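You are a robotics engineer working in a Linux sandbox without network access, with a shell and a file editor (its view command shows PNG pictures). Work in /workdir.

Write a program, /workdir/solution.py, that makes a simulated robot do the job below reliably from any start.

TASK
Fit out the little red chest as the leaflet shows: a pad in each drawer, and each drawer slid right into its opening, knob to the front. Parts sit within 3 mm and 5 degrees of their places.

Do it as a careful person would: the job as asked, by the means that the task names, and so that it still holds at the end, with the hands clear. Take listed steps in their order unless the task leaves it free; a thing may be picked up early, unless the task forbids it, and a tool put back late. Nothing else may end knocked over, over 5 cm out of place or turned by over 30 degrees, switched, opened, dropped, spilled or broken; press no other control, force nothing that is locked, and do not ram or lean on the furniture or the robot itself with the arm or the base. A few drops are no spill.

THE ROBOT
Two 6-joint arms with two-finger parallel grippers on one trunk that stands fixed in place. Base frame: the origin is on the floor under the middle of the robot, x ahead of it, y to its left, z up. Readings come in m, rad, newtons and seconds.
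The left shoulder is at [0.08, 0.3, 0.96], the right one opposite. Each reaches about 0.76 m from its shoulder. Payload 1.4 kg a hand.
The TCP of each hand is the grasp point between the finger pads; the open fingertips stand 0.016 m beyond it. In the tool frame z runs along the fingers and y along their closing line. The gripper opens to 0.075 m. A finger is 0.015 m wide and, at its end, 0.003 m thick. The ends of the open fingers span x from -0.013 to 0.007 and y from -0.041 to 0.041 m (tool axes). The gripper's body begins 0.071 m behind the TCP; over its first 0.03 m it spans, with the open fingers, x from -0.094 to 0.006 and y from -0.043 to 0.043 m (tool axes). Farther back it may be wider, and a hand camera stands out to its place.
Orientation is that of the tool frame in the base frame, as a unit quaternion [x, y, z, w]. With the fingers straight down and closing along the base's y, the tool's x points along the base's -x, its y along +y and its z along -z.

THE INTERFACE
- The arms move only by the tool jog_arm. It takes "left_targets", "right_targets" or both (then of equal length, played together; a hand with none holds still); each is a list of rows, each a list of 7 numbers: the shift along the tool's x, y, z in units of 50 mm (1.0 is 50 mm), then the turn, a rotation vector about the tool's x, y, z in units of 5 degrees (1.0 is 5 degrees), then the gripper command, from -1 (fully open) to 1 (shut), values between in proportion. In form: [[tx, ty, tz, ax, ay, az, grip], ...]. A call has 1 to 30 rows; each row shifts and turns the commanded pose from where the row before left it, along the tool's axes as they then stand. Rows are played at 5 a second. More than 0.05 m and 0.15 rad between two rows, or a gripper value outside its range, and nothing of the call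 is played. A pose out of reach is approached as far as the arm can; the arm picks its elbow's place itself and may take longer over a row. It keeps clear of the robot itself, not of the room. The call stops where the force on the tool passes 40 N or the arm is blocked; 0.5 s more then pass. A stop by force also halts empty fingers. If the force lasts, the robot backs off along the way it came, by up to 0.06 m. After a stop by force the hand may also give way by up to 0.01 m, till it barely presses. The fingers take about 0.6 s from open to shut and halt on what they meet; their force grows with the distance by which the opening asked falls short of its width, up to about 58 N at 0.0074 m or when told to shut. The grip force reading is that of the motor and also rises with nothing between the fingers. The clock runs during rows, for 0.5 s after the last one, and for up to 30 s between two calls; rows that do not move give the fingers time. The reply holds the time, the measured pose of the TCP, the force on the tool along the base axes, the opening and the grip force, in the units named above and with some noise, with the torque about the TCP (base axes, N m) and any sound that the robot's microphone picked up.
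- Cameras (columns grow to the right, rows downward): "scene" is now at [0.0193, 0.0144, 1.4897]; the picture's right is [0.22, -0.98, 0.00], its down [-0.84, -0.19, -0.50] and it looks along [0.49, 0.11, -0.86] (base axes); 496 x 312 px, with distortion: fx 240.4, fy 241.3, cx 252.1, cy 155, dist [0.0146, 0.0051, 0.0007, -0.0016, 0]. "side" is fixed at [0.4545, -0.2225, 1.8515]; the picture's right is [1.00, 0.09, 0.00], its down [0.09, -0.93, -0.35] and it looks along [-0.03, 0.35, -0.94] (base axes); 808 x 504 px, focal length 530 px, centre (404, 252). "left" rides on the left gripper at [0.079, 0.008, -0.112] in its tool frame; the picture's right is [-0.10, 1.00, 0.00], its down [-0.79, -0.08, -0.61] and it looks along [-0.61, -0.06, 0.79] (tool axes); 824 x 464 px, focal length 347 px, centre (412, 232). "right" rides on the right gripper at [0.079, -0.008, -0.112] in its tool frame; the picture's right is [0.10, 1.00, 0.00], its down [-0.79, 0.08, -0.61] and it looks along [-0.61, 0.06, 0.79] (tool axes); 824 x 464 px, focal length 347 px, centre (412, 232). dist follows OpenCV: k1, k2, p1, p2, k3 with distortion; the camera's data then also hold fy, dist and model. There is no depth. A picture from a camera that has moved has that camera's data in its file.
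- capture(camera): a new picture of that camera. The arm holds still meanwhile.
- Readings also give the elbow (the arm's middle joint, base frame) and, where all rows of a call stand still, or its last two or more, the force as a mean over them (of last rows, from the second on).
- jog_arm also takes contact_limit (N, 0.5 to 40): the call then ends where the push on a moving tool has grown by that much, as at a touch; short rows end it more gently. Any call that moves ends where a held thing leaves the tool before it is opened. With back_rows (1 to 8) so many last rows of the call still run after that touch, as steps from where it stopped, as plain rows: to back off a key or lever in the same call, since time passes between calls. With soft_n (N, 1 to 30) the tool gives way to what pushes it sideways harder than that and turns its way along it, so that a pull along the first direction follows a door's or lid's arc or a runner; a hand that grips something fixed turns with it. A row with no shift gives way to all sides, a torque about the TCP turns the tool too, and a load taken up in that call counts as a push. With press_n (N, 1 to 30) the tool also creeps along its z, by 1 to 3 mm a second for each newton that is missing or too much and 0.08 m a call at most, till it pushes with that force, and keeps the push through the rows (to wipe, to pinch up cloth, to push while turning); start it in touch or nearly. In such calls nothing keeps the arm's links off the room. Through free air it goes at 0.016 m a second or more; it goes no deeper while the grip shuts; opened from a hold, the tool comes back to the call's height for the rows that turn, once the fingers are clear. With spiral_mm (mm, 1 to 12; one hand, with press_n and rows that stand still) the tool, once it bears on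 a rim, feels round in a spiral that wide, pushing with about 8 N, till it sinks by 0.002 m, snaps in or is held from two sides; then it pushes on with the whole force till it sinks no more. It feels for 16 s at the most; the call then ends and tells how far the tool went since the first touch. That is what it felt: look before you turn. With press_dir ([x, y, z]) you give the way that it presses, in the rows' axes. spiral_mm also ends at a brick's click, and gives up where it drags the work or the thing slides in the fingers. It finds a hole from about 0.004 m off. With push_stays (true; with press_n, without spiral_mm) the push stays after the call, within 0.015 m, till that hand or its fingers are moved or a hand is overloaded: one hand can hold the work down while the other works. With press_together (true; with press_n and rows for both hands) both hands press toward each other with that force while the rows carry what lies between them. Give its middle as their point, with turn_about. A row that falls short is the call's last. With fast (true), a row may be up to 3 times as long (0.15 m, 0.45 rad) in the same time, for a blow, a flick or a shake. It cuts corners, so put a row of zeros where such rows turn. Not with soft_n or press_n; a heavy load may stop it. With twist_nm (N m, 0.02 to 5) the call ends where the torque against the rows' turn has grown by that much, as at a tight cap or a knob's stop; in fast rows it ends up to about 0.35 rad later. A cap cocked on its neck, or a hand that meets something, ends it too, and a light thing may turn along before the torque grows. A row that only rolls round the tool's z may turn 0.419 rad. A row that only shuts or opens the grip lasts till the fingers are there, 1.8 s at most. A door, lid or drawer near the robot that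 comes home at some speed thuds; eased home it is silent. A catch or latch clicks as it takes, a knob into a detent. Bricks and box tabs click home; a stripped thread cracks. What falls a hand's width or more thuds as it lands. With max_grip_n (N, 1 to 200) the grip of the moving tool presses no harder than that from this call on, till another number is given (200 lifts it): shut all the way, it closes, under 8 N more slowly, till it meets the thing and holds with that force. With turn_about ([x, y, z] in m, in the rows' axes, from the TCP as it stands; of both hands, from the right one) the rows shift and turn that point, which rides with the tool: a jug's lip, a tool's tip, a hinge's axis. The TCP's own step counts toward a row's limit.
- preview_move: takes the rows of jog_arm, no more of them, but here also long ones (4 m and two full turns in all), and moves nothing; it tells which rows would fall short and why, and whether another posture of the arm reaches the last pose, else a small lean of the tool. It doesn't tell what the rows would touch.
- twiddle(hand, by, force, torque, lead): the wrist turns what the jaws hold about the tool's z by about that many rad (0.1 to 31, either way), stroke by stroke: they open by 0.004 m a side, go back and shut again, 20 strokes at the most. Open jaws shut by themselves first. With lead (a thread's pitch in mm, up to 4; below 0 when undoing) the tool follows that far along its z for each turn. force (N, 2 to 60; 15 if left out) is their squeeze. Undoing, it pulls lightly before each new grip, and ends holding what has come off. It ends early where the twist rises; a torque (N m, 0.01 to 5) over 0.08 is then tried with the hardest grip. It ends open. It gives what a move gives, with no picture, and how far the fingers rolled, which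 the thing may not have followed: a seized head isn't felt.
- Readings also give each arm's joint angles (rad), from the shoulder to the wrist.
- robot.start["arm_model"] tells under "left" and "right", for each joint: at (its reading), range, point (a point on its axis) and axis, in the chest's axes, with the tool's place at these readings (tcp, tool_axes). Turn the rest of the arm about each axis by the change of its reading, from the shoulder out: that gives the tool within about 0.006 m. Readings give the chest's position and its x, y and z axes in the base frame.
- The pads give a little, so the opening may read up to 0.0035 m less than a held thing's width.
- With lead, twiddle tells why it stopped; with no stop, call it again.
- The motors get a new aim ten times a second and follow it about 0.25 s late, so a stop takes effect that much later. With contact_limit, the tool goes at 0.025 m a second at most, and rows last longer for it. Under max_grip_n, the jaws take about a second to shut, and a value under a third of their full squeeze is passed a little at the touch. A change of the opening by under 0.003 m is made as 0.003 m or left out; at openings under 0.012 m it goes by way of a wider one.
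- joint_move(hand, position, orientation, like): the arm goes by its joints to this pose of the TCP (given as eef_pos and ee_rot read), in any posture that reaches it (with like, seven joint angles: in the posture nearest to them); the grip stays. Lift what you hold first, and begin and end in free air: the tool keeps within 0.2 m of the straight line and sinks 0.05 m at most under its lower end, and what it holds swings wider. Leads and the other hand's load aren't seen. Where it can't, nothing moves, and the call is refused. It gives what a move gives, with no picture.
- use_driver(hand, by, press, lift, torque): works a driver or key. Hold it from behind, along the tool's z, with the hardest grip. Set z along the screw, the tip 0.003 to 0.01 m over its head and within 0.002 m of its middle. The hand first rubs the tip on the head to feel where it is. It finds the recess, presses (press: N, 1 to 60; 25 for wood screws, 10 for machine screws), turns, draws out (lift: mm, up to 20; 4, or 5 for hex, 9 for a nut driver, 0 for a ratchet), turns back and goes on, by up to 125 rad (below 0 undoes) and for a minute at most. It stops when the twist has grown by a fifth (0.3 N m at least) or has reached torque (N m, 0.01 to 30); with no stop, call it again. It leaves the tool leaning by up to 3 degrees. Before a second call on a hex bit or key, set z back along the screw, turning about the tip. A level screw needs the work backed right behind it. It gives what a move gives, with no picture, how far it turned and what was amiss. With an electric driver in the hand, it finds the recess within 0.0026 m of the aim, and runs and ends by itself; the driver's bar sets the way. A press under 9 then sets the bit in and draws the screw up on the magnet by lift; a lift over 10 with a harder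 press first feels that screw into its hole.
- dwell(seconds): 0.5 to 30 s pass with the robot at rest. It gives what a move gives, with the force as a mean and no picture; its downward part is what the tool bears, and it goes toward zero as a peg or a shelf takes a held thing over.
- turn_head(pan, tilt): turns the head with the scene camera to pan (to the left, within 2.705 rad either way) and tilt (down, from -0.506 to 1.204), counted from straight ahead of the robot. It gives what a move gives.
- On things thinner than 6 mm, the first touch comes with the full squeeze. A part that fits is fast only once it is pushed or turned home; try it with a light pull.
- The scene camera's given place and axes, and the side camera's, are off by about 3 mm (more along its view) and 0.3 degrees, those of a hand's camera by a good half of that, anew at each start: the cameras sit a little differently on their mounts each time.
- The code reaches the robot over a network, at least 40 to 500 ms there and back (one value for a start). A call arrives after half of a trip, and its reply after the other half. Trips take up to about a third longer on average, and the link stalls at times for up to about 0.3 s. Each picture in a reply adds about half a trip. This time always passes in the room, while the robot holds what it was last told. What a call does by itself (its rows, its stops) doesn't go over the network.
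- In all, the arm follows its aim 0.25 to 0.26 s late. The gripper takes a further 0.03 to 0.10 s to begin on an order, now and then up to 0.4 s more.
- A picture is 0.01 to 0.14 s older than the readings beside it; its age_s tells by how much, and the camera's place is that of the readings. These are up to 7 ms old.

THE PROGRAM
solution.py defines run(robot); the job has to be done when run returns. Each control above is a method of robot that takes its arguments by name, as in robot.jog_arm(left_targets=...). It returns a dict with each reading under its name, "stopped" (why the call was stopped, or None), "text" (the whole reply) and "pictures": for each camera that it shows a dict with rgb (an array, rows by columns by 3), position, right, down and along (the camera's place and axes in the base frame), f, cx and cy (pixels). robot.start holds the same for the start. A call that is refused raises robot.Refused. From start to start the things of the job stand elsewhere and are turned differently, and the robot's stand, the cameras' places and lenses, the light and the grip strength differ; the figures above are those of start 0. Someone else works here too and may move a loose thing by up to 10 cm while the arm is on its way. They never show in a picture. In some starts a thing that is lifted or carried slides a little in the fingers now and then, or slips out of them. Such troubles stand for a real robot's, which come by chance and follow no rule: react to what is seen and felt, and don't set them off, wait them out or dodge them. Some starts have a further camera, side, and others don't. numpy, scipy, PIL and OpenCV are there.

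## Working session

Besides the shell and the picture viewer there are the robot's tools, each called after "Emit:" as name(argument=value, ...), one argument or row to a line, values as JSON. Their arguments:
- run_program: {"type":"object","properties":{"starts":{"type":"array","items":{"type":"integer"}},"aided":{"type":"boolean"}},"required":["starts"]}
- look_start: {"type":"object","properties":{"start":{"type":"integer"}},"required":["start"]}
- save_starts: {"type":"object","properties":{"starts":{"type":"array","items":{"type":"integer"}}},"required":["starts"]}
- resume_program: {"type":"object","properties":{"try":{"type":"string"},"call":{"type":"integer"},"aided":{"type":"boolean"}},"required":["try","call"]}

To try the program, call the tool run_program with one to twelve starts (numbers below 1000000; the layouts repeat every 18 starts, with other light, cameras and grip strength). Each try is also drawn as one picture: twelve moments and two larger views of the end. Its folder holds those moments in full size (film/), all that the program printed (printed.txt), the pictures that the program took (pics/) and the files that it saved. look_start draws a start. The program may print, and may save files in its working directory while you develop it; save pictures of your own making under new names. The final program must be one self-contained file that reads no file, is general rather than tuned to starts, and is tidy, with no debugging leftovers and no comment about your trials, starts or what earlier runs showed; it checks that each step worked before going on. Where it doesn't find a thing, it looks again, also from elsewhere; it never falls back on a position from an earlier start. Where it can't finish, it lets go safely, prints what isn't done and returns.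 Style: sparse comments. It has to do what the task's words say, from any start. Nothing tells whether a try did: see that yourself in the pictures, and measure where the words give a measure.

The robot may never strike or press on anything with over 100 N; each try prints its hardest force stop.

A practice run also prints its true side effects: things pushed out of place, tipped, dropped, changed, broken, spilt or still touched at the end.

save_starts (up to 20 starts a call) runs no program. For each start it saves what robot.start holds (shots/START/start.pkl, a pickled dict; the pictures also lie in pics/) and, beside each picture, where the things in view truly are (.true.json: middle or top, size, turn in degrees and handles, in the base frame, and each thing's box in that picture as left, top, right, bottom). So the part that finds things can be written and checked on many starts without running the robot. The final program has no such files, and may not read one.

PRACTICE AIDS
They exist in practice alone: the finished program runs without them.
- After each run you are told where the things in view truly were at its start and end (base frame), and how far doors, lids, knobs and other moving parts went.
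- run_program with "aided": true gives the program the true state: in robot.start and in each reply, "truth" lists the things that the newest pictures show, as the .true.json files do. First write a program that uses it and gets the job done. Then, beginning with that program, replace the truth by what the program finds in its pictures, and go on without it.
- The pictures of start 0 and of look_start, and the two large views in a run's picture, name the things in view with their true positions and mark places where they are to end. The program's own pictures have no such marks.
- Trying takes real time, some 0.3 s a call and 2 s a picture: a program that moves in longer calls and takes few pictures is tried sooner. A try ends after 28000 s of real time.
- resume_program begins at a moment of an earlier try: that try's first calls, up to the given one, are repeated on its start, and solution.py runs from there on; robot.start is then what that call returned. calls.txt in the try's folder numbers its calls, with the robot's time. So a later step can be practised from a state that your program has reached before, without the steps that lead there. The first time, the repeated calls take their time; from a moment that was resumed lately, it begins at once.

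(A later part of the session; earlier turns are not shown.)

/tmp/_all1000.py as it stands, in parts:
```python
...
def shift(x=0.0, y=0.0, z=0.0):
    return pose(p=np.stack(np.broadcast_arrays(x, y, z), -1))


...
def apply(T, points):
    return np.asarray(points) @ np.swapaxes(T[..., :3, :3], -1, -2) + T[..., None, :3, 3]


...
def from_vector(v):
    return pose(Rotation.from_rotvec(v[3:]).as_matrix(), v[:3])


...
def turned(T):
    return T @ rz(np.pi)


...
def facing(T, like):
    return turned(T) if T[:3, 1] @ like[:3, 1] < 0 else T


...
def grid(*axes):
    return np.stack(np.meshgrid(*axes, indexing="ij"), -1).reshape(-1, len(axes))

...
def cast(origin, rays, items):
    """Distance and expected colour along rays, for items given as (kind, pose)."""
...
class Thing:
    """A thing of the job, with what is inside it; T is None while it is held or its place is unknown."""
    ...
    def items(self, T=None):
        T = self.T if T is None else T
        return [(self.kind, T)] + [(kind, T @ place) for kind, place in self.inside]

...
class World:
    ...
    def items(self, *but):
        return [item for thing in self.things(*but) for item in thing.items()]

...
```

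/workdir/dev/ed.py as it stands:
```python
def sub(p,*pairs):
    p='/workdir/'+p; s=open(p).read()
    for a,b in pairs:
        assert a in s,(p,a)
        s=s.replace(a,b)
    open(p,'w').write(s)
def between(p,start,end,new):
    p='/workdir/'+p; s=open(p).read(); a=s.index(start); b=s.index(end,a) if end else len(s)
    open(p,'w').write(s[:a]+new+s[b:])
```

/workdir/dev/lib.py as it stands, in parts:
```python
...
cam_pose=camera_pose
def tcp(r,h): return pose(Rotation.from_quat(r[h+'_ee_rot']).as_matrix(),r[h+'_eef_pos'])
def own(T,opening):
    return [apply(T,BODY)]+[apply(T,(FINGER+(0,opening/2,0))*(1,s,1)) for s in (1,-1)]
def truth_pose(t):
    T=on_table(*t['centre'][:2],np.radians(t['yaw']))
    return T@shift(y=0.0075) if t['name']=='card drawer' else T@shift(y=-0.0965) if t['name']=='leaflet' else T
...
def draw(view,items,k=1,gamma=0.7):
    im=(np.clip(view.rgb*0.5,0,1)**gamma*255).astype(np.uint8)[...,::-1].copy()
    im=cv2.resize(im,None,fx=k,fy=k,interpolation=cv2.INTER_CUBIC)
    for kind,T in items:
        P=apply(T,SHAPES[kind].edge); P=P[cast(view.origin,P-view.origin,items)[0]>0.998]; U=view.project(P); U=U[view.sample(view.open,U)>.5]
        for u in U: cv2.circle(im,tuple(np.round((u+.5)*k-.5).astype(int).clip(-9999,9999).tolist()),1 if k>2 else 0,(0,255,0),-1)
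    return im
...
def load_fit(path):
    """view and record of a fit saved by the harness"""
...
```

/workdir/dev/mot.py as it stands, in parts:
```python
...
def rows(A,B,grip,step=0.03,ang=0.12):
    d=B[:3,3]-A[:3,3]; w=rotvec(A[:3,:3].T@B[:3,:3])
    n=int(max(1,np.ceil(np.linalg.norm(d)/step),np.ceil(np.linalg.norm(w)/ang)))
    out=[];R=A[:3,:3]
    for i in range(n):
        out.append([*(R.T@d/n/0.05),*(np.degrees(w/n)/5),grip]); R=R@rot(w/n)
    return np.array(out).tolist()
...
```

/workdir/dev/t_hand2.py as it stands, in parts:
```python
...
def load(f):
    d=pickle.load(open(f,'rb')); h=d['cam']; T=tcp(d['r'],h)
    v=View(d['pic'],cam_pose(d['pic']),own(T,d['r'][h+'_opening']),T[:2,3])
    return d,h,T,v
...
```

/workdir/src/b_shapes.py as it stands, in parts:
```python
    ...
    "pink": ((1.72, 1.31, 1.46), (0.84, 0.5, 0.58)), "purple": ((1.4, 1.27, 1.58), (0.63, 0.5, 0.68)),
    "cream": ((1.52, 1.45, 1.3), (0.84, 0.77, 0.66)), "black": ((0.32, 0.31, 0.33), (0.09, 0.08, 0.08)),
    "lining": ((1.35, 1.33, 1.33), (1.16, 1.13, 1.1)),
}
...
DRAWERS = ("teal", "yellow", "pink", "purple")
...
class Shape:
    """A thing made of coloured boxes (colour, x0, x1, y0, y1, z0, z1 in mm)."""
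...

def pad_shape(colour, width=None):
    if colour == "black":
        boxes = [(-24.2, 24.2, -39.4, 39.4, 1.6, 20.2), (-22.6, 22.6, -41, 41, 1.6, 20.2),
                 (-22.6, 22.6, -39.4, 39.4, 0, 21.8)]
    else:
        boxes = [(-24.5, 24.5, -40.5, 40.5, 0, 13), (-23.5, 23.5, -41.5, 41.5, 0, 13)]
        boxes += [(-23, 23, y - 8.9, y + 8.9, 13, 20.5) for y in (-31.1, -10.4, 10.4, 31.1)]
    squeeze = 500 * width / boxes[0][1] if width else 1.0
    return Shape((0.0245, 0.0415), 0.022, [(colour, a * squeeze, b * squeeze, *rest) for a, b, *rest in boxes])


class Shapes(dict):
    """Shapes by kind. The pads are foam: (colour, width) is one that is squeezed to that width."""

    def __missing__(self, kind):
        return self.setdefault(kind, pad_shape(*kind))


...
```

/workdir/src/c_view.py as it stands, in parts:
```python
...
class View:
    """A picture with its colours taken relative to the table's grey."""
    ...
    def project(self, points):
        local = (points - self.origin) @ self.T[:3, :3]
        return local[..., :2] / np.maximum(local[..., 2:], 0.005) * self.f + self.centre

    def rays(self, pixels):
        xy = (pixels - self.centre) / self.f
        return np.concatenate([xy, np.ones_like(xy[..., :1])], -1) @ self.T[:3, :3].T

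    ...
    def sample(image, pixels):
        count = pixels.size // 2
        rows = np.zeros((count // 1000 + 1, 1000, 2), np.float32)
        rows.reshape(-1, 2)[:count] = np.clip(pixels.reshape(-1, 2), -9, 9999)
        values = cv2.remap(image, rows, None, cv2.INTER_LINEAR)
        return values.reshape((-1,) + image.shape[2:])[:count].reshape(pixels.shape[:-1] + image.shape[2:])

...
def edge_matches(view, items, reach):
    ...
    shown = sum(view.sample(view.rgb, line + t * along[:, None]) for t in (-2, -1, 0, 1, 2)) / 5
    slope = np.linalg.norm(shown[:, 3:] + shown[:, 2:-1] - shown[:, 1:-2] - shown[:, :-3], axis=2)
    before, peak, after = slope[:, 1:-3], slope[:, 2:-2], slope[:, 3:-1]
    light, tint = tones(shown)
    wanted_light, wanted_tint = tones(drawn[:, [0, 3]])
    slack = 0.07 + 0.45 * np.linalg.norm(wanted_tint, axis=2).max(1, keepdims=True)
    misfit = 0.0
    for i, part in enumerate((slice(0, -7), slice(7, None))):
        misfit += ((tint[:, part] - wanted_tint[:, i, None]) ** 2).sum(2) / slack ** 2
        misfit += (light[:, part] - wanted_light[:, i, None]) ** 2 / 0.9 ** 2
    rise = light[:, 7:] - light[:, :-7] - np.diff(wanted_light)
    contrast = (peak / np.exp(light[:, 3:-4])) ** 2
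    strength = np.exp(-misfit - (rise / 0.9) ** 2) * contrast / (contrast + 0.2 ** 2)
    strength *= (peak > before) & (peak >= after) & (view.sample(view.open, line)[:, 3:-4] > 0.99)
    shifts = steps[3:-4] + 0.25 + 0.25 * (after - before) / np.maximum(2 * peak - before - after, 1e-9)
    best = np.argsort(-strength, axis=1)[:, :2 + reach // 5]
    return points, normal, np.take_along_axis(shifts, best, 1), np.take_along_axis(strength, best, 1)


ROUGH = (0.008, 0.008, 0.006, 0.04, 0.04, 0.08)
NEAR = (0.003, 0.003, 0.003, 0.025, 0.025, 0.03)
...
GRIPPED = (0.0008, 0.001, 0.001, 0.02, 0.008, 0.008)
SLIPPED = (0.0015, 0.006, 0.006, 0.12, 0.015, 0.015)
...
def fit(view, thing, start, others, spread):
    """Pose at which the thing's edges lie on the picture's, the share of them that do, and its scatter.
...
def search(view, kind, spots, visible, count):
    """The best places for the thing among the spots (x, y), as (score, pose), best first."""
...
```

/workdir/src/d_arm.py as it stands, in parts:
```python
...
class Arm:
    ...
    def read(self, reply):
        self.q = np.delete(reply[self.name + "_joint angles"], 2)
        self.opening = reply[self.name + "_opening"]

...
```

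View /workdir/dev/a.png

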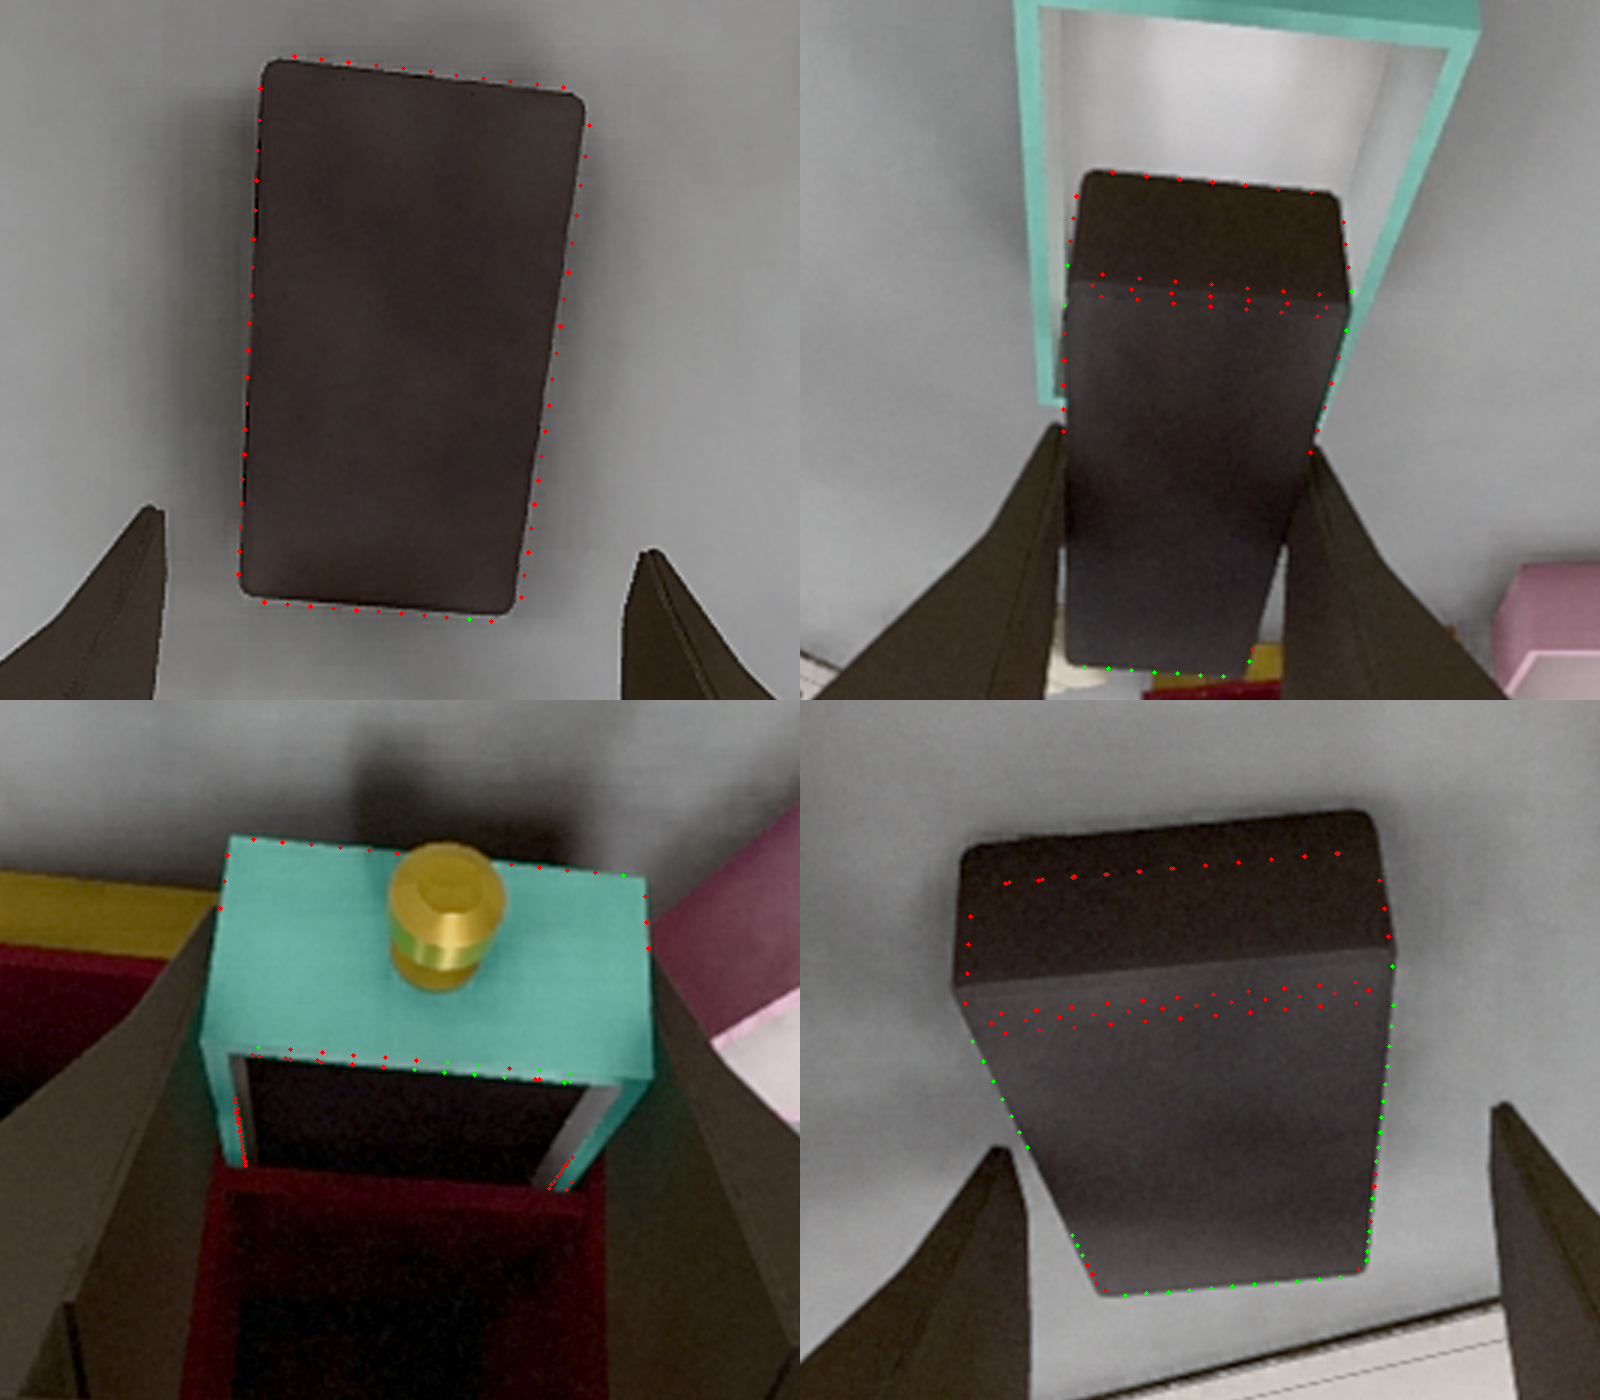

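```bash
cd /workdir/dev; python - <<'E'
from ed import *
sub('src/b_shapes.py',('"black": ((0.32, 0.31, 0.33), (0.09, 0.08, 0.08)),\n    "lining": ((1.35, 1.33, 1.33), (1.16, 1.13, 1.1)),',
 '"black": ((0.28, 0.26, 0.26), (0.14, 0.12, 0.11)),\n    "lining": ((1.35, 1.33, 1.33), (1.16, 1.13, 1.1)), "bevel": ((0.28, 0.26, 0.26),) * 2,'))
between('src/b_shapes.py','def pad_shape','class Shapes','''def pad_shape(colour, width=None):
    if colour == "black":
        boxes = [("black", 24.2, -39.4, 39.4, 1.6, 20.2), ("black", 22.6, -41, 41, 1.6, 20.2),
                 ("bevel", 22.6, -39.4, 39.4, 1.6, 21.8)]
    else:
        boxes = [("cream", 24.5, -40.5, 40.5, 0, 13), ("cream", 23.5, -41.5, 41.5, 0, 13)]
        boxes += [("cream", 23, y - 8.9, y + 8.9, 13, 20.5) for y in (-31.1, -10.4, 10.4, 31.1)]
    squeeze = 500 * width / boxes[0][1] if width else 1.0
    return Shape((0.0245, 0.0415), 0.022, [(name, -x * squeeze, x * squeeze, *rest) for name, x, *rest in boxes])


''')
sub('src/c_view.py',('''        misfit += ((tint[:, part] - wanted_tint[:, i, None]) ** 2).sum(2) / slack ** 2
        misfit += (light[:, part] - wanted_light[:, i, None]) ** 2 / 0.9 ** 2''','''        misfit += ((tint[:, part] - wanted_tint[:, i, None]) ** 2).sum(2) / (slack + 0.035 * np.exp(-light[:, part])) ** 2
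        misfit += (light[:, part] - wanted_light[:, i, None]) ** 2 / 1.2 ** 2'''),('(rise / 0.9)','(rise / 1.1)'))
E
cat > mkset.py <<'E'
# evaluation set: (view, thing kind, inside, trusted pose, others, tag)
from lib import *
K=pickle.load(open('kinds.pkl','rb'))
NAME={'drawer chest case':('chest',),'card drawer':DRAWERS,'ring pad':('cream',),'brooch pad':('black',)}
def items_of(s,truth):
    out=[]
    for t in truth:
        if t['name'] in NAME:
            T=truth_pose(t); k=min([x for x in K[s] if x[0] in NAME[t['name']]],key=lambda x:gap(x[1],T)[0]+0.1*gap(x[1],T)[1])[0]; out.append((k,T))
    return out
def shot(f):
    d=pickle.load(open(f,'rb')); h=d['cam']; T=tcp(d['r'],h)
    return View(d['pic'],cam_pose(d['pic']),own(T,d['r'][h+'_opening']),T[:2,3]),d,T
def view_of(f): return load_fit(f)[0] if '/f0' in f else shot(f)[0]
def thing_of(r):
    t=Thing(r['kind']); t.inside=r['inside']; return t
if __name__=='__main__':
  part=int(sys.argv[1]); R=[]
  for f in sorted(glob.glob('../runs/01[678]_start*/f0*.pkl'))[part::2]:
    view,d=load_fit(f); t=thing_of(d)
    sp=NEAR if d['spread'] in (ROUGH,NEAR) else d['spread']
    res=[fit(view,t,d['start'],d['others'],d['spread']),fit(view,t,d['result'][0],d['others'],sp)]
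    if d['spread']==SLIPPED: res.append(fit(view,t,d['start'],d['others'],GRIPPED))
    T,s,_=max(res,key=lambda r:r[1]-0.05*(r is res[0]))
    R.append(dict(f=f,kind=d['kind'],inside=d['inside'],T=T,support=s,old=d['result'][1],moved=gap(T,d['result'][0]),others=d['others'],spread=d['spread'],start=d['start']))
  for n in range(part,18,2):
    for f in sorted(glob.glob(f'../runs/00[67]_start{n}/shot*_[crb]*.pkl')):
        view,d,T=shot(f); items=items_of(n,d['truth']); items.sort(key=lambda x:np.linalg.norm(x[1][:3,3]-T[:3,3]))
        k,G=items[0]; st=np.arange(-0.04,0.041,0.01)
        found=search(view,k,grid(st+G[0,3],st+G[1,3]),view.open,2)
        F,s,_=max((fit(view,Thing(k),S,items[1:],ROUGH) for S in [G]+[facing(x[1],G) for x in found]),key=lambda r:r[1])
        others=[(o,F@inv(G)@P) for o,P in items[1:]]
        R.append(dict(f=f,kind=k,inside=[],T=F,support=s,old=0,moved=gap(F,G),others=others,spread=ROUGH,start=G))
  pickle.dump(R,open(f'set{part}.pkl','wb'))
E
export OMP_NUM_THREADS=1; time (python mkset.py 0 & python mkset.py 1; wait); python - <<'E'
from lib import *
R=sum([pickle.load(open(f'set{i}.pkl','rb')) for i in (0,1)],[]); print(len(R))
import collections
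G=collections.defaultdict(list)
for r in R: G[(r['kind'] if isinstance(r['kind'],str) else 'sq'+r['kind'][0], r['spread'][1], '/f0' in r['f'])].append((r['support'],r['old']))
for k,v in sorted(G.items()): v=np.array(v); print(k,len(v),np.percentile(v[:,0],(0,10,50)),np.percentile(v[:,1],(0,10,50)))
E
```

```text
Traceback (most recent call last):
  File "/workdir/dev/mkset.py", line 22, in <module>
    res=[fit(view,t,d['start'],d['others'],d['spread']),fit(view,t,d['result'][0],d['others'],sp)]
         ~~~^^^^^^^^^^^^^^^^^^^^^^^^^^^^^^^^^^^^^^^^^^^
  File "/tmp/_all1000.py", line 366, in fit
    T, middle = start, shift(z=SHAPES[thing.kind].height / 2)
                               ~~~~~~^^^^^^^^^^^^
  File "/tmp/_all1000.py", line 176, in __missing__
    return self.setdefault(kind, pad_shape(*kind))
                                 ~~~~~~~~~^^^^^^^
TypeError: pad_shape() takes from 1 to 2 positional arguments but 14 were given
Traceback (most recent call last):
  File "/workdir/dev/mkset.py", line 22, in <module>
    res=[fit(view,t,d['start'],d['others'],d['spread']),fit(view,t,d['result'][0],d['others'],sp)]
         ~~~^^^^^^^^^^^^^^^^^^^^^^^^^^^^^^^^^^^^^^^^^^^
  File "/tmp/_all1000.py", line 366, in fit
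    T, middle = start, shift(z=SHAPES[thing.kind].height / 2)
                               ~~~~~~^^^^^^^^^^^^
  File "/tmp/_all1000.py", line 176, in __missing__
    return self.setdefault(kind, pad_shape(*kind))
                                 ~~~~~~~~~^^^^^^^
TypeError: pad_shape() takes from 1 to 2 positional arguments but 14 were given

real	0m0.678s
user	0m0.979s
sys	0m0.135s
Traceback (most recent call last):
  File "<stdin>", line 2, in <module>
FileNotFoundError: [Errno 2] No such file or directory: 'set0.pkl'
```

```bash
cd /workdir/dev; sed -i 's/01\[678\]_start/01[78]_start/' mkset.py; ls ../runs/01[78]_start*/f0*.pkl | wc -l; export OMP_NUM_THREADS=1; time (python mkset.py 0 & python mkset.py 1; wait); cat > setstat.py <<'E'
from lib import *
R=sum([pickle.load(open(f'set{i}.pkl','rb')) for i in (0,1)],[]); print(len(R))
import collections
G=collections.defaultdict(list)
for r in R: G[(r['kind'] if isinstance(r['kind'],str) else 'sq'+r['kind'][0], r['spread'][1], '/f0' in r['f'])].append((r['support'],r['old']))
for k,v in sorted(G.items()): v=np.array(v); print(k,len(v),np.percentile(v[:,0],(0,10,50)),np.percentile(v[:,1],(0,10,50)))
E
python setstat.py
```

```text
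328
500
('black', 0.008, False) 40 [0.36 0.74 0.85] [0. 0. 0.]
('black', 0.008, True) 34 [0.26 0.37 0.77] [0.1  0.16 0.24]
('chest', 0.003, True) 21 [0.47 0.56 0.65] [0.37 0.48 0.59]
('chest', 0.008, False) 8 [0.72 0.74 0.76] [0. 0. 0.]
('chest', 0.008, True) 74 [0.03 0.13 0.7 ] [0.01 0.04 0.62]
('cream', 0.008, False) 38 [0.67 0.7  0.78] [0. 0. 0.]
('cream', 0.008, True) 6 [0.72 0.72 0.72] [0.68 0.69 0.69]
('pink', 0.005, True) 12 [0.67 0.68 0.73] [0.59 0.6  0.65]
('pink', 0.006, True) 2 [0.69 0.7  0.71] [0.65 0.65 0.67]
('pink', 0.008, False) 25 [0.   0.67 0.79] [0. 0. 0.]
('pink', 0.008, True) 14 [0.43 0.56 0.77] [0.33 0.4  0.72]
('purple', 0.005, True) 18 [0.66 0.68 0.74] [0.01 0.12 0.65]
('purple', 0.008, False) 18 [0.71 0.74 0.8 ] [0. 0. 0.]
('purple', 0.008, True) 12 [0.58 0.77 0.81] [0.54 0.72 0.79]
('sqblack', 0.005, True) 14 [0.3  0.4  0.72] [0.1  0.21 0.51]
('sqblack', 0.006, True) 10 [0.58 0.66 0.71] [0.2  0.27 0.32]
('sqcream', 0.005, True) 16 [0.49 0.5  0.54] [0.39 0.43 0.47]
('teal', 0.005, True) 10 [0.55 0.58 0.67] [0.45 0.47 0.56]
('teal', 0.006, True) 20 [0.42 0.52 0.69] [0.23 0.33 0.62]
('teal', 0.008, False) 16 [0.74 0.76 0.79] [0. 0. 0.]
('teal', 0.008, True) 31 [0.   0.37 0.71] [0.   0.26 0.56]
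('yellow', 0.005, True) 16 [0.51 0.53 0.65] [0.37 0.46 0.55]
('yellow', 0.008, False) 27 [0.32 0.69 0.8 ] [0. 0. 0.]
('yellow', 0.008, True) 18 [0.   0.5  0.68] [0.   0.44 0.6 ]
real	0m43.543s
user	1m22.978s
sys	0m0.934s
```

```bash
cd /workdir/dev; cat > t_feat.py <<'E'
from mkset import *
R=[r for r in sum([pickle.load(open(f'set{i}.pkl','rb')) for i in (0,1)],[]) if r['support']>0.41]
rng=np.random.default_rng(0); rows=[]
def peaks(view,items,reach=20):
    shape, T = SHAPES[items[0][0]], items[0][1]
    points = apply(T, shape.edge); pixels = view.project(points)
    along = view.project(points + 0.001 * shape.edge_along @ T[:3, :3].T) - pixels
    along /= np.linalg.norm(along, axis=1, keepdims=True) + 1e-9
    normal = along[:, ::-1] * (1, -1)
    beside = pixels[:, None] + np.array([[-1.5], [-0.3], [0.3], [1.5]]) * normal[:, None]
    drawn = cast(view.origin, view.rays(beside).reshape(-1, 3), items)[1].reshape(-1, 4, 3)
    keep = (view.sample(view.open, beside).min(1) > 0.99) & (abs(drawn[:, 1] - drawn[:, 2]).max(1) > 0.06)
    keep &= (abs(drawn[:, 0] - drawn[:, 3]).max(1) > 0.06)
    keep &= cast(view.origin, points - view.origin, items)[0] > 0.998
    keep &= rng.random(len(keep))<40/max(keep.sum(),1)
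    points, pixels, normal, along, drawn = (a[keep] for a in (points, pixels, normal, along, drawn))
    steps = np.arange(-reach - 2.25, reach + 2.5, 0.5)
    line = pixels[:, None] + steps[:, None] * normal[:, None]
    shown = sum(view.sample(view.rgb, line + t * along[:, None]) for t in (-2, -1, 0, 1, 2)) / 5
    slope = np.linalg.norm(shown[:, 3:] + shown[:, 2:-1] - shown[:, 1:-2] - shown[:, :-3], axis=2)
    before, peak, after = slope[:, 1:-3], slope[:, 2:-2], slope[:, 3:-1]
    ok=(peak > before) & (peak >= after) & (view.sample(view.open, line)[:, 3:-4] > 0.99) & (peak>0.04)
    i,j=np.nonzero(ok)
    return np.c_[steps[3:-4][j]+0.25,peak[i,j],shown[:,:-7][i,j],shown[:,7:][i,j],drawn[i,0],drawn[i,3]]
for n,r in enumerate(R):
    view=view_of(r['f']); t=thing_of(r)
    P=peaks(view,t.items(r['T'])+r['others']); lab=np.where(abs(P[:,0])<1.1,1,np.where(abs(P[:,0])>2.5,0,-1))
    rows.append(np.c_[lab,P,np.full(len(P),n)])
    a=rng.uniform(0,6.28); W=r['T']@shift(0.025*np.cos(a),0.025*np.sin(a))@rz(rng.choice([-1,1])*rng.uniform(0.4,1.5))
    P=peaks(view,t.items(W)+r['others'],8); rows.append(np.c_[np.zeros(len(P)),P,np.full(len(P),n)])
X=np.vstack(rows); X=X[X[:,0]>=0]; np.save('feat.npy',X); print(X.shape,X[:,0].sum())
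E
time python t_feat.py; cat > t_tune.py <<'E'
import numpy as np
from scipy.optimize import minimize
np.set_printoptions(precision=3,suppress=True,linewidth=160)
X=np.load('feat.npy'); y=X[:,0]>0; peak=X[:,2]; a,b,A,B=(X[:,3+3*i:6+3*i] for i in range(4))
def tones(rgb,k=0.15):
    light=rgb.mean(-1,keepdims=True)+k; return np.log(light[:,0]),(rgb+k-light)/light
(la,ta),(lb,tb),(lA,tA),(lB,tB)=map(tones,(a,b,A,B)); nA,nB=np.linalg.norm(tA,axis=1),np.linalg.norm(tB,axis=1)
ea,eb=((ta-tA)**2).sum(1),((tb-tB)**2).sum(1); mx=np.maximum(nA,nB); dT=np.linalg.norm(tA-tB,axis=1)
con=(peak/np.exp((la+lb)/2))**2
u=np.c_[la-lb,ta-tb]; U=np.c_[lA-lB,tA-tB]
def m0(p):
    s=p[0]+p[1]*mx; mis=ea/(s+p[2]*np.exp(-la))**2+eb/(s+p[2]*np.exp(-lb))**2+((la-lA)**2+(lb-lB)**2)/p[3]**2+((la-lb-lA+lB)/p[4])**2
    return np.exp(-mis)*con/(con+p[5]**2)
def m1(p):
    s=p[0]+p[1]*mx; mis=ea/(s+p[2]*np.exp(-la))**2+eb/(s+p[2]*np.exp(-lb))**2+((la-lA+p[6])**2+(lb-lB+p[6])**2)/p[3]**2+((la-lb-lA+lB)/p[4])**2
    return np.exp(-mis)*con/(con+p[5]**2)
def m2(p):
    w=np.array([1,p[6],p[6],p[6]]); cos=(u*U*w*w).sum(1)/np.linalg.norm(u*w,axis=1)/np.linalg.norm(U*w,axis=1)
    s=p[0]+p[1]*mx; mis=ea/(s+p[2]*np.exp(-la))**2+eb/(s+p[2]*np.exp(-lb))**2+((la-lA+p[7])**2+(lb-lB+p[7])**2)/p[3]**2+(1-cos)/p[4]
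    return np.exp(-mis)*con/(con+p[5]**2)
def m3(p):
    w=np.array([1,p[6],p[6],p[6]]); nu,nU=np.linalg.norm(u*w,axis=1),np.linalg.norm(U*w,axis=1); cos=(u*U*w*w).sum(1)/nu/nU
    s=p[0]+p[1]*mx; mis=ea/(s+p[2]*np.exp(-la))**2+eb/(s+p[2]*np.exp(-lb))**2+((la-lA+p[7])**2+(lb-lB+p[7])**2)/p[3]**2+(1-cos)/p[4]
    return np.exp(-mis)*con/(con+(p[5]+p[8]*nU)**2)
def m4(p):
    w=np.array([1,p[6],p[6],p[6]]); nu,nU=np.linalg.norm(u*w,axis=1),np.linalg.norm(U*w,axis=1); cos=(u*U*w*w).sum(1)/nu/nU
    s=p[0]+p[1]*mx; mis=ea/(s+p[2]*np.exp(-la))**2+eb/(s+p[2]*np.exp(-lb))**2+((la-lA+p[7])**2+(lb-lB+p[7])**2)/p[3]**2+(1-cos)/p[4]
    return np.exp(-mis)*con**2/(con**2+(p[5]+p[8]*nU)**4)
def loss(s): s=s*0.97+0.003; return -(np.log(s[y]).sum()+np.log(1-s[~y]).sum())/y.sum()
print('old',loss(m0([0.07,.45,0,.9,.9,.2])),'relaxed',loss(m0([0.07,.45,0.035,1.2,1.1,.2])))
for m,p in ((m0,[0.07,.45,0.035,1.2,1.1,.2]),(m1,[0.07,.45,0.035,1.2,1.1,.2,.2]),(m2,[0.07,.45,0.035,1.2,.5,.2,2,.2]),(m3,[0.07,.45,0.035,1.2,.5,.2,2,.2,.2]),(m4,[0.07,.45,0.035,1.2,.5,.2,2,.2,.2])):
    r=minimize(lambda p:loss(m(p)),p,method='L-BFGS-B',options=dict(maxiter=60)); s=m(r.x)
    print(m.__name__,'%.3f'%r.fun,r.x,'pos',np.percentile(s[y],(5,25,50)),'neg',np.percentile(s[~y],(75,90,97)))
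E
time python t_tune.py
```

```text
(155270, 16) 17920.0
old 1.6668621658814877 relaxed 1.5524751904232978
m0 1.420 [0.008 0.391 0.066 1.767 1.641 0.32 ] pos [0.051 0.33  0.578] neg [0.047 0.139 0.355]
m1 1.418 [0.007 0.394 0.065 1.584 1.749 0.319 0.083] pos [0.049 0.332 0.582] neg [0.047 0.139 0.356]
m2 1.310 [ 0.026  0.4    0.092  1.696  0.821  0.274 12.724  0.084] pos [0.054 0.385 0.631] neg [0.039 0.113 0.375]
m3 1.321 [ 0.035  0.39   0.083  1.76   0.844  0.316  6.926  0.13  -0.013] pos [0.048 0.358 0.629] neg [0.037 0.105 0.351]
m4 5.759 [  0.928   0.089  -0.371  39.008 -26.158   1.837  76.593   3.202  -3.354] pos [0. 0. 0.] neg [0. 0. 0.]
real	0m18.610s
user	0m17.890s
sys	0m0.347s
/workdir/dev/t_tune.py:29: RuntimeWarning: invalid value encountered in log
  def loss(s): s=s*0.97+0.003; return -(np.log(s[y]).sum()+np.log(1-s[~y]).sum())/y.sum()

real	0m34.375s
user	0m46.122s
sys	0m2.205s
```

```bash
cd /workdir/dev; cat > t_tune2.py <<'E'
exec(open('t_tune.py').read().split("print('old'")[0])
import pickle
R=[r for r in sum([pickle.load(open(f'set{i}.pkl','rb')) for i in (0,1)],[]) if r['support']>0.41]
kinds=np.array([r['kind'] if isinstance(r['kind'],str) else r['kind'][0] for r in R])[X[:,-1].astype(int)]
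wt=np.zeros(len(y))
for k in set(kinds): wt[kinds==k]=1/y[kinds==k].sum()/7
def loss(s): s=np.clip(s,0,1)*0.97+0.003; return -(wt*np.log(np.where(y,s,1-s))).sum()
dl,dL=la-lb,lA-lB; dt,dTT=ta-tb,tA-tB
def base(p,s=None):
    s=p[0]+p[1]*mx; return ea/(s+p[2]*np.exp(-la))**2+eb/(s+p[2]*np.exp(-lb))**2+((la-lA)**2+(lb-lB)**2)/p[3]**2
def cosv(w):
    w=np.array([1,w,w,w]); return (u*U*w*w).sum(1)/np.linalg.norm(u*w,axis=1)/np.linalg.norm(U*w,axis=1)
def n2(p): return np.exp(-base(p)-(1-cosv(p[6]))/p[4])*con/(con+p[5]**2)
def n3(p):  # projection of the seen step on the wanted one serves as contrast
    w=np.array([1,p[5],p[5],p[5]]); nU=np.linalg.norm(U*w,axis=1); pr=np.maximum((u*U*w*w).sum(1)/nU,0)
    return np.exp(-base(p))*pr**2/(pr**2+p[4]**2)
def n4(p):
    w=np.array([1,p[5],p[5],p[5]]); nU=np.linalg.norm(U*w,axis=1); pr=np.maximum((u*U*w*w).sum(1)/nU,0)
    return np.exp(-base(p))*pr**2/(pr**2+(p[4]+p[6]*nU)**2)
def n5(p):
    w=np.array([1,p[5],p[5],p[5]]); nU=np.linalg.norm(U*w,axis=1); pr=np.maximum((u*U*w*w).sum(1)/nU,0)
    return np.exp(-base(p))*pr**2/(pr**2+(p[4]+p[6]*nU)**2)*con/(con+p[7]**2)
def n6(p):
    w=np.array([1,p[5],p[5],p[5]]); nU=np.linalg.norm(U*w,axis=1); pr=np.maximum((u*U*w*w).sum(1)/nU,0)
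    return 1/(1+base(p)**2)*pr**2/(pr**2+(p[4]+p[6]*nU)**2)*con/(con+p[7]**2)
b0=[0.03,.4,0.08,1.7]
for m,p in ((n2,b0+[.8,.27,5]),(n3,b0+[.2,3]),(n4,b0+[.1,3,.2]),(n5,b0+[.1,3,.2,.1]),(n6,b0+[.1,3,.2,.1])):
    r=minimize(lambda p:loss(m(p)),p,method='L-BFGS-B',bounds=[(0.001,20)]*len(p),options=dict(maxiter=60)); s=m(r.x)
    print(m.__name__,'%.3f'%r.fun,r.x,'pos',np.percentile(s[y],(5,25,50)),'neg',np.percentile(s[~y],(75,90,97)))
    print('    ',{k:np.percentile(s[y&(kinds==k)],(10,50)).round(2).tolist() for k in sorted(set(kinds.tolist()))})
E
time python t_tune2.py
```

```text
n2 1.324 [ 0.019  0.391  0.091  1.802  0.8    0.255 14.236] pos [0.054 0.392 0.633] neg [0.039 0.114 0.386]
     {'black': [0.43, 0.74], 'chest': [0.11, 0.66], 'cream': [0.06, 0.61], 'pink': [0.12, 0.57], 'purple': [0.13, 0.59], 'teal': [0.11, 0.59], 'yellow': [0.11, 0.61]}
n3 1.350 [0.04  0.322 0.077 1.77  0.375 8.664] pos [0.    0.479 0.733] neg [0.011 0.094 0.428]
     {'black': [0.49, 0.74], 'chest': [0.08, 0.74], 'cream': [0.02, 0.59], 'pink': [0.03, 0.75], 'purple': [0.17, 0.78], 'teal': [0.07, 0.74], 'yellow': [0.04, 0.73]}
n4 1.341 [0.029 0.403 0.082 1.806 0.262 9.063 0.119] pos [0.    0.497 0.729] neg [0.01  0.095 0.451]
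     {'black': [0.49, 0.73], 'chest': [0.08, 0.74], 'cream': [0.02, 0.62], 'pink': [0.05, 0.74], 'purple': [0.19, 0.76], 'teal': [0.08, 0.73], 'yellow': [0.06, 0.73]}
n5 1.310 [ 0.029  0.447  0.08   1.767  0.175 11.627  0.118  0.124] pos [0.    0.503 0.722] neg [0.006 0.095 0.454]
     {'black': [0.54, 0.78], 'chest': [0.11, 0.73], 'cream': [0.02, 0.66], 'pink': [0.08, 0.68], 'purple': [0.2, 0.72], 'teal': [0.1, 0.7], 'yellow': [0.1, 0.7]}
n6 1.294 [ 0.024  0.381  0.061  1.448  0.181 11.663  0.121  0.135] pos [0.    0.51  0.779] neg [0.006 0.076 0.453]
     {'black': [0.56, 0.83], 'chest': [0.08, 0.8], 'cream': [0.02, 0.68], 'pink': [0.07, 0.73], 'purple': [0.17, 0.76], 'teal': [0.07, 0.76], 'yellow': [0.08, 0.76]}
real	0m34.670s
user	0m40.451s
sys	0m5.760s
```

```bash
cd /workdir/dev; cat > t_eval.py <<'E'
from mkset import *
import lib
part=int(sys.argv[1]); tag=sys.argv[2]
R=[r for r in pickle.load(open(f'set{part}.pkl','rb')) if r['support']>0.41][::2]
out=[]
for n,r in enumerate(R):
    rng=np.random.default_rng(n); view=view_of(r['f']); t=thing_of(r); T=r['T']; sp=r['spread']; mid=shift(z=SHAPES[t.kind].height/2)
    S=T@mid@from_vector(rng.normal(size=6).clip(-1.8,1.8)*np.array(sp))@inv(mid)
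    F,s,_=fit(view,t,S,r['others'],sp)
    P=apply(T,SHAPES[t.kind].edge[::7]); vis=view.sample(view.open,view.project(P))>0.5
    def err(F): return min(np.sqrt((np.linalg.norm(apply(G,SHAPES[t.kind].edge[::7])-P,axis=1)[vis]**2).mean()) for G in (F,turned(F)))
    a=rng.uniform(0,6.28); W=T@shift(0.04*np.cos(a),0.04*np.sin(a))@rz(rng.choice([0,0,1.57,0.7]))
    F2,s2,_=fit(view,t,W,r['others'],sp)
    out.append((r['f'],t.kind,s,err(F),s2,err(F2)))
pickle.dump(out,open(f'/tmp/ev_{tag}{part}.pkl','wb'))
E
cat > ev.sh <<'E'
export OMP_NUM_THREADS=1; python t_eval.py 0 $1 & python t_eval.py 1 $1; wait
python - <<P
import pickle,numpy as np
np.set_printoptions(precision=2,suppress=True,linewidth=160)
O=sum([pickle.load(open(f'/tmp/ev_$1{i}.pkl','rb')) for i in (0,1)],[]); A=np.array([o[2:] for o in O])
ok=A[:,1]<0.003; wr=A[:,3]>0.006
print('$1',len(O),'fails',(~ok).sum(),'err mm',np.percentile(A[ok,1]*1000,(50,90)),'right',np.percentile(A[ok,0],(0,2,10,50)),'wrong',np.percentile(A[wr,2],(50,90,98,100)))
print('  ',[(o[0].split('/')[-2][4:]+'/'+o[0].split('/')[-1][:-4],round(o[2],2),round(o[3]*1000)) for o in O if o[3]>=0.003])
P
E
bash ev.sh relaxed
cp ../src/c_view.py /tmp/c_relaxed.py
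python - <<'E'
from ed import *
between('src/c_view.py','    light, tint = tones(shown)','    strength *= (peak','''    light, tint = tones(shown)
    wanted_light, wanted_tint = tones(drawn[:, [0, 3]])
    slack = 0.025 + 0.38 * np.linalg.norm(wanted_tint, axis=2).max(1, keepdims=True) + 0.06 * np.exp(-light)
    misfit = 0.0
    for i, part in enumerate((slice(0, -7), slice(7, None))):
        misfit += ((tint[:, part] - wanted_tint[:, i, None]) ** 2).sum(2) / slack[:, part] ** 2
        misfit += (light[:, part] - wanted_light[:, i, None]) ** 2 / 1.45 ** 2
    tone, wanted = (np.dstack([a, 10 * b]) for a, b in ((light, tint), (wanted_light, wanted_tint)))
    wanted = np.diff(wanted, axis=1)
    size = np.linalg.norm(wanted, axis=2) + 1e-9
    step = np.maximum(((tone[:, 7:] - tone[:, :-7]) * wanted).sum(2) / size, 1e-9)
    sharpness = peak / np.exp(light[:, 3:-4]) + 1e-9
    strength = 1 / (1 + misfit ** 2) / (1 + ((0.18 + 0.12 * size) / step) ** 2) / (1 + (0.135 / sharpness) ** 2)
''')
E
bash ev.sh n6
```

```text
relaxed 232 fails 24 err mm [0.22 1.44] right [0.   0.47 0.58 0.76] wrong [0.14 0.37 0.48 0.75]
   [('start13/f0082_chest', np.float64(0.44), 9), ('start13/f0153_sqblack', np.float64(0.29), 9), ('start13/f0245_chest', np.float64(0.41), 5), ('start13/f0341_purple', np.float64(0.78), 12), ('start16/f0117_yellow', np.float64(0.5), 3), ('start16/f0492_chest', np.float64(0.48), 5), ('start14/f0106_teal', np.float64(0.17), 5), ('start14/f0144_chest', np.float64(0.79), 5), ('start14/f0148_chest', np.float64(0.35), 9), ('start14/f0215_chest', np.float64(0.71), 4), ('start4/shot07_chest', np.float64(0.29), 9), ('start10/shot11_ring', np.float64(0.72), 22), ('start12/shot09_ring', np.float64(0.58), 20), ('start13/f0082_teal', np.float64(0.43), 4), ('start13/f0187_chest',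 np.float64(0.61), 16), ('start13/f0245_teal', 0.0, 8), ('start13/f0263_pink', np.float64(0.36), 7), ('start16/f0148_chest', np.float64(0.8), 3), ('start14/f0102_chest', np.float64(0.82), 3), ('start14/f0146_teal', np.float64(0.47), 9), ('start1/shot29_ring', np.float64(0.56), 20), ('start7/shot07_chest', np.float64(0.78), 7), ('start9/shot07_brooch', np.float64(0.88), 3), ('start15/shot02_chest', np.float64(0.2), 20)]
n6 232 fails 23 err mm [0.24 1.12] right [0.   0.46 0.61 0.76] wrong [0.09 0.35 0.49 0.54]
   [('start13/f0082_chest', np.float64(0.4), 7), ('start13/f0153_sqblack', np.float64(0.51), 6), ('start13/f0215_yellow', np.float64(0.65), 7), ('start13/f0245_chest', np.float64(0.29), 9), ('start13/f0341_purple', np.float64(0.81), 12), ('start14/f0144_chest', np.float64(0.82), 5), ('start14/f0148_chest', np.float64(0.22), 11), ('start14/f0211_chest', np.float64(0.62), 5), ('start14/f0215_chest', np.float64(0.78), 4), ('start10/shot11_ring', np.float64(0.61), 21), ('start12/shot09_ring', np.float64(0.51), 20), ('start13/f0187_chest', np.float64(0.62), 16), ('start13/f0245_teal', 0.0, 8), ('start13/f0291_chest', np.float64(0.54), 4), ('start16/f0148_chest', np.float64(0.81), 3), ('start16/f0303_sqcream', np.float64(0.46), 3), ('start14/f0102_chest', np.float64(0.82), 3), ('start14/f0298_black', np.float64(0.36), 4), ('start1/shot29_ring', np.float64(0.49), 20), ('start3/shot07_brooch', np.float64(0.71), 8), ('start7/shot07_chest', np.float64(0.73), 7), ('start9/shot07_brooch', np.float64(0.87), 3), ('start15/shot02_chest', np.float64(0.15), 22)]
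```

```bash
cd /workdir/dev; cat > t_show.py <<'E'
from mkset import *
ims=[]
for part in (0,1):
  R=[r for r in pickle.load(open(f'set{part}.pkl','rb')) if r['support']>0.41][::2]
  for n,r in enumerate(R):
    if not any(a in r['f'] for a in sys.argv[1:]): continue
    rng=np.random.default_rng(n); view=view_of(r['f']); t=thing_of(r); T=r['T']; sp=r['spread']; mid=shift(z=SHAPES[t.kind].height/2)
    S=T@mid@from_vector(rng.normal(size=6).clip(-1.8,1.8)*np.array(sp))@inv(mid)
    F,s,sc=fit(view,t,S,r['others'],sp); F0,s0,_=fit(view,t,T,r['others'],sp)
    print(r['f'][-30:],'%.2f %.2f'%(s0,s),'start',vec(inv(T)@S),'| end',vec(inv(T)@F),'| scatter',sc*(1000,1000,1000,57,57,57))
    ims+=[draw(view,t.items(P)+r['others']) for P in (T,F)]
cv2.imwrite('a.png',np.vstack([np.hstack(ims[i:i+2]) for i in range(0,len(ims),2)]))
E
python t_show.py start14/f0144_chest start13/f0187_chest start13/f0082_chest start13/f0245_chest
```

```text
ns/017_start13/f0082_chest.pkl 0.62 0.40 start 15.2 -15.4 2.5 / -1.3 -1.0 -1.0 | end 7.3 0.4 0.1 / 0.2 -0.6 -1.9 | scatter [0.36 0.58 0.31 0.25 0.17 0.42]
ns/017_start13/f0245_chest.pkl 0.70 0.29 start 0.8 9.9 7.4 / -1.2 -0.7 -2.4 | end -0.2 7.2 -0.6 / -2.0 -0.1 1.2 | scatter [0.18 0.53 0.2  0.26 0.1  0.25]
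ns/018_start14/f0144_chest.pkl 0.83 0.82 start -3.2 -1.8 -10.7 / -3.2 -1.7 -1.0 | end -1.5 -2.8 -2.1 / -2.8 -0.0 2.1 | scatter [1.55 1.42 1.38 1.74 0.29 1.87]
ns/017_start13/f0187_chest.pkl 0.69 0.62 start -10.6 -11.4 -8.0 / -0.8 -4.1 -0.9 | end -16.1 0.6 -0.1 / -0.0 -0.1 -1.7 | scatter [0.48 0.47 0.08 0.12 0.09 0.55]
```

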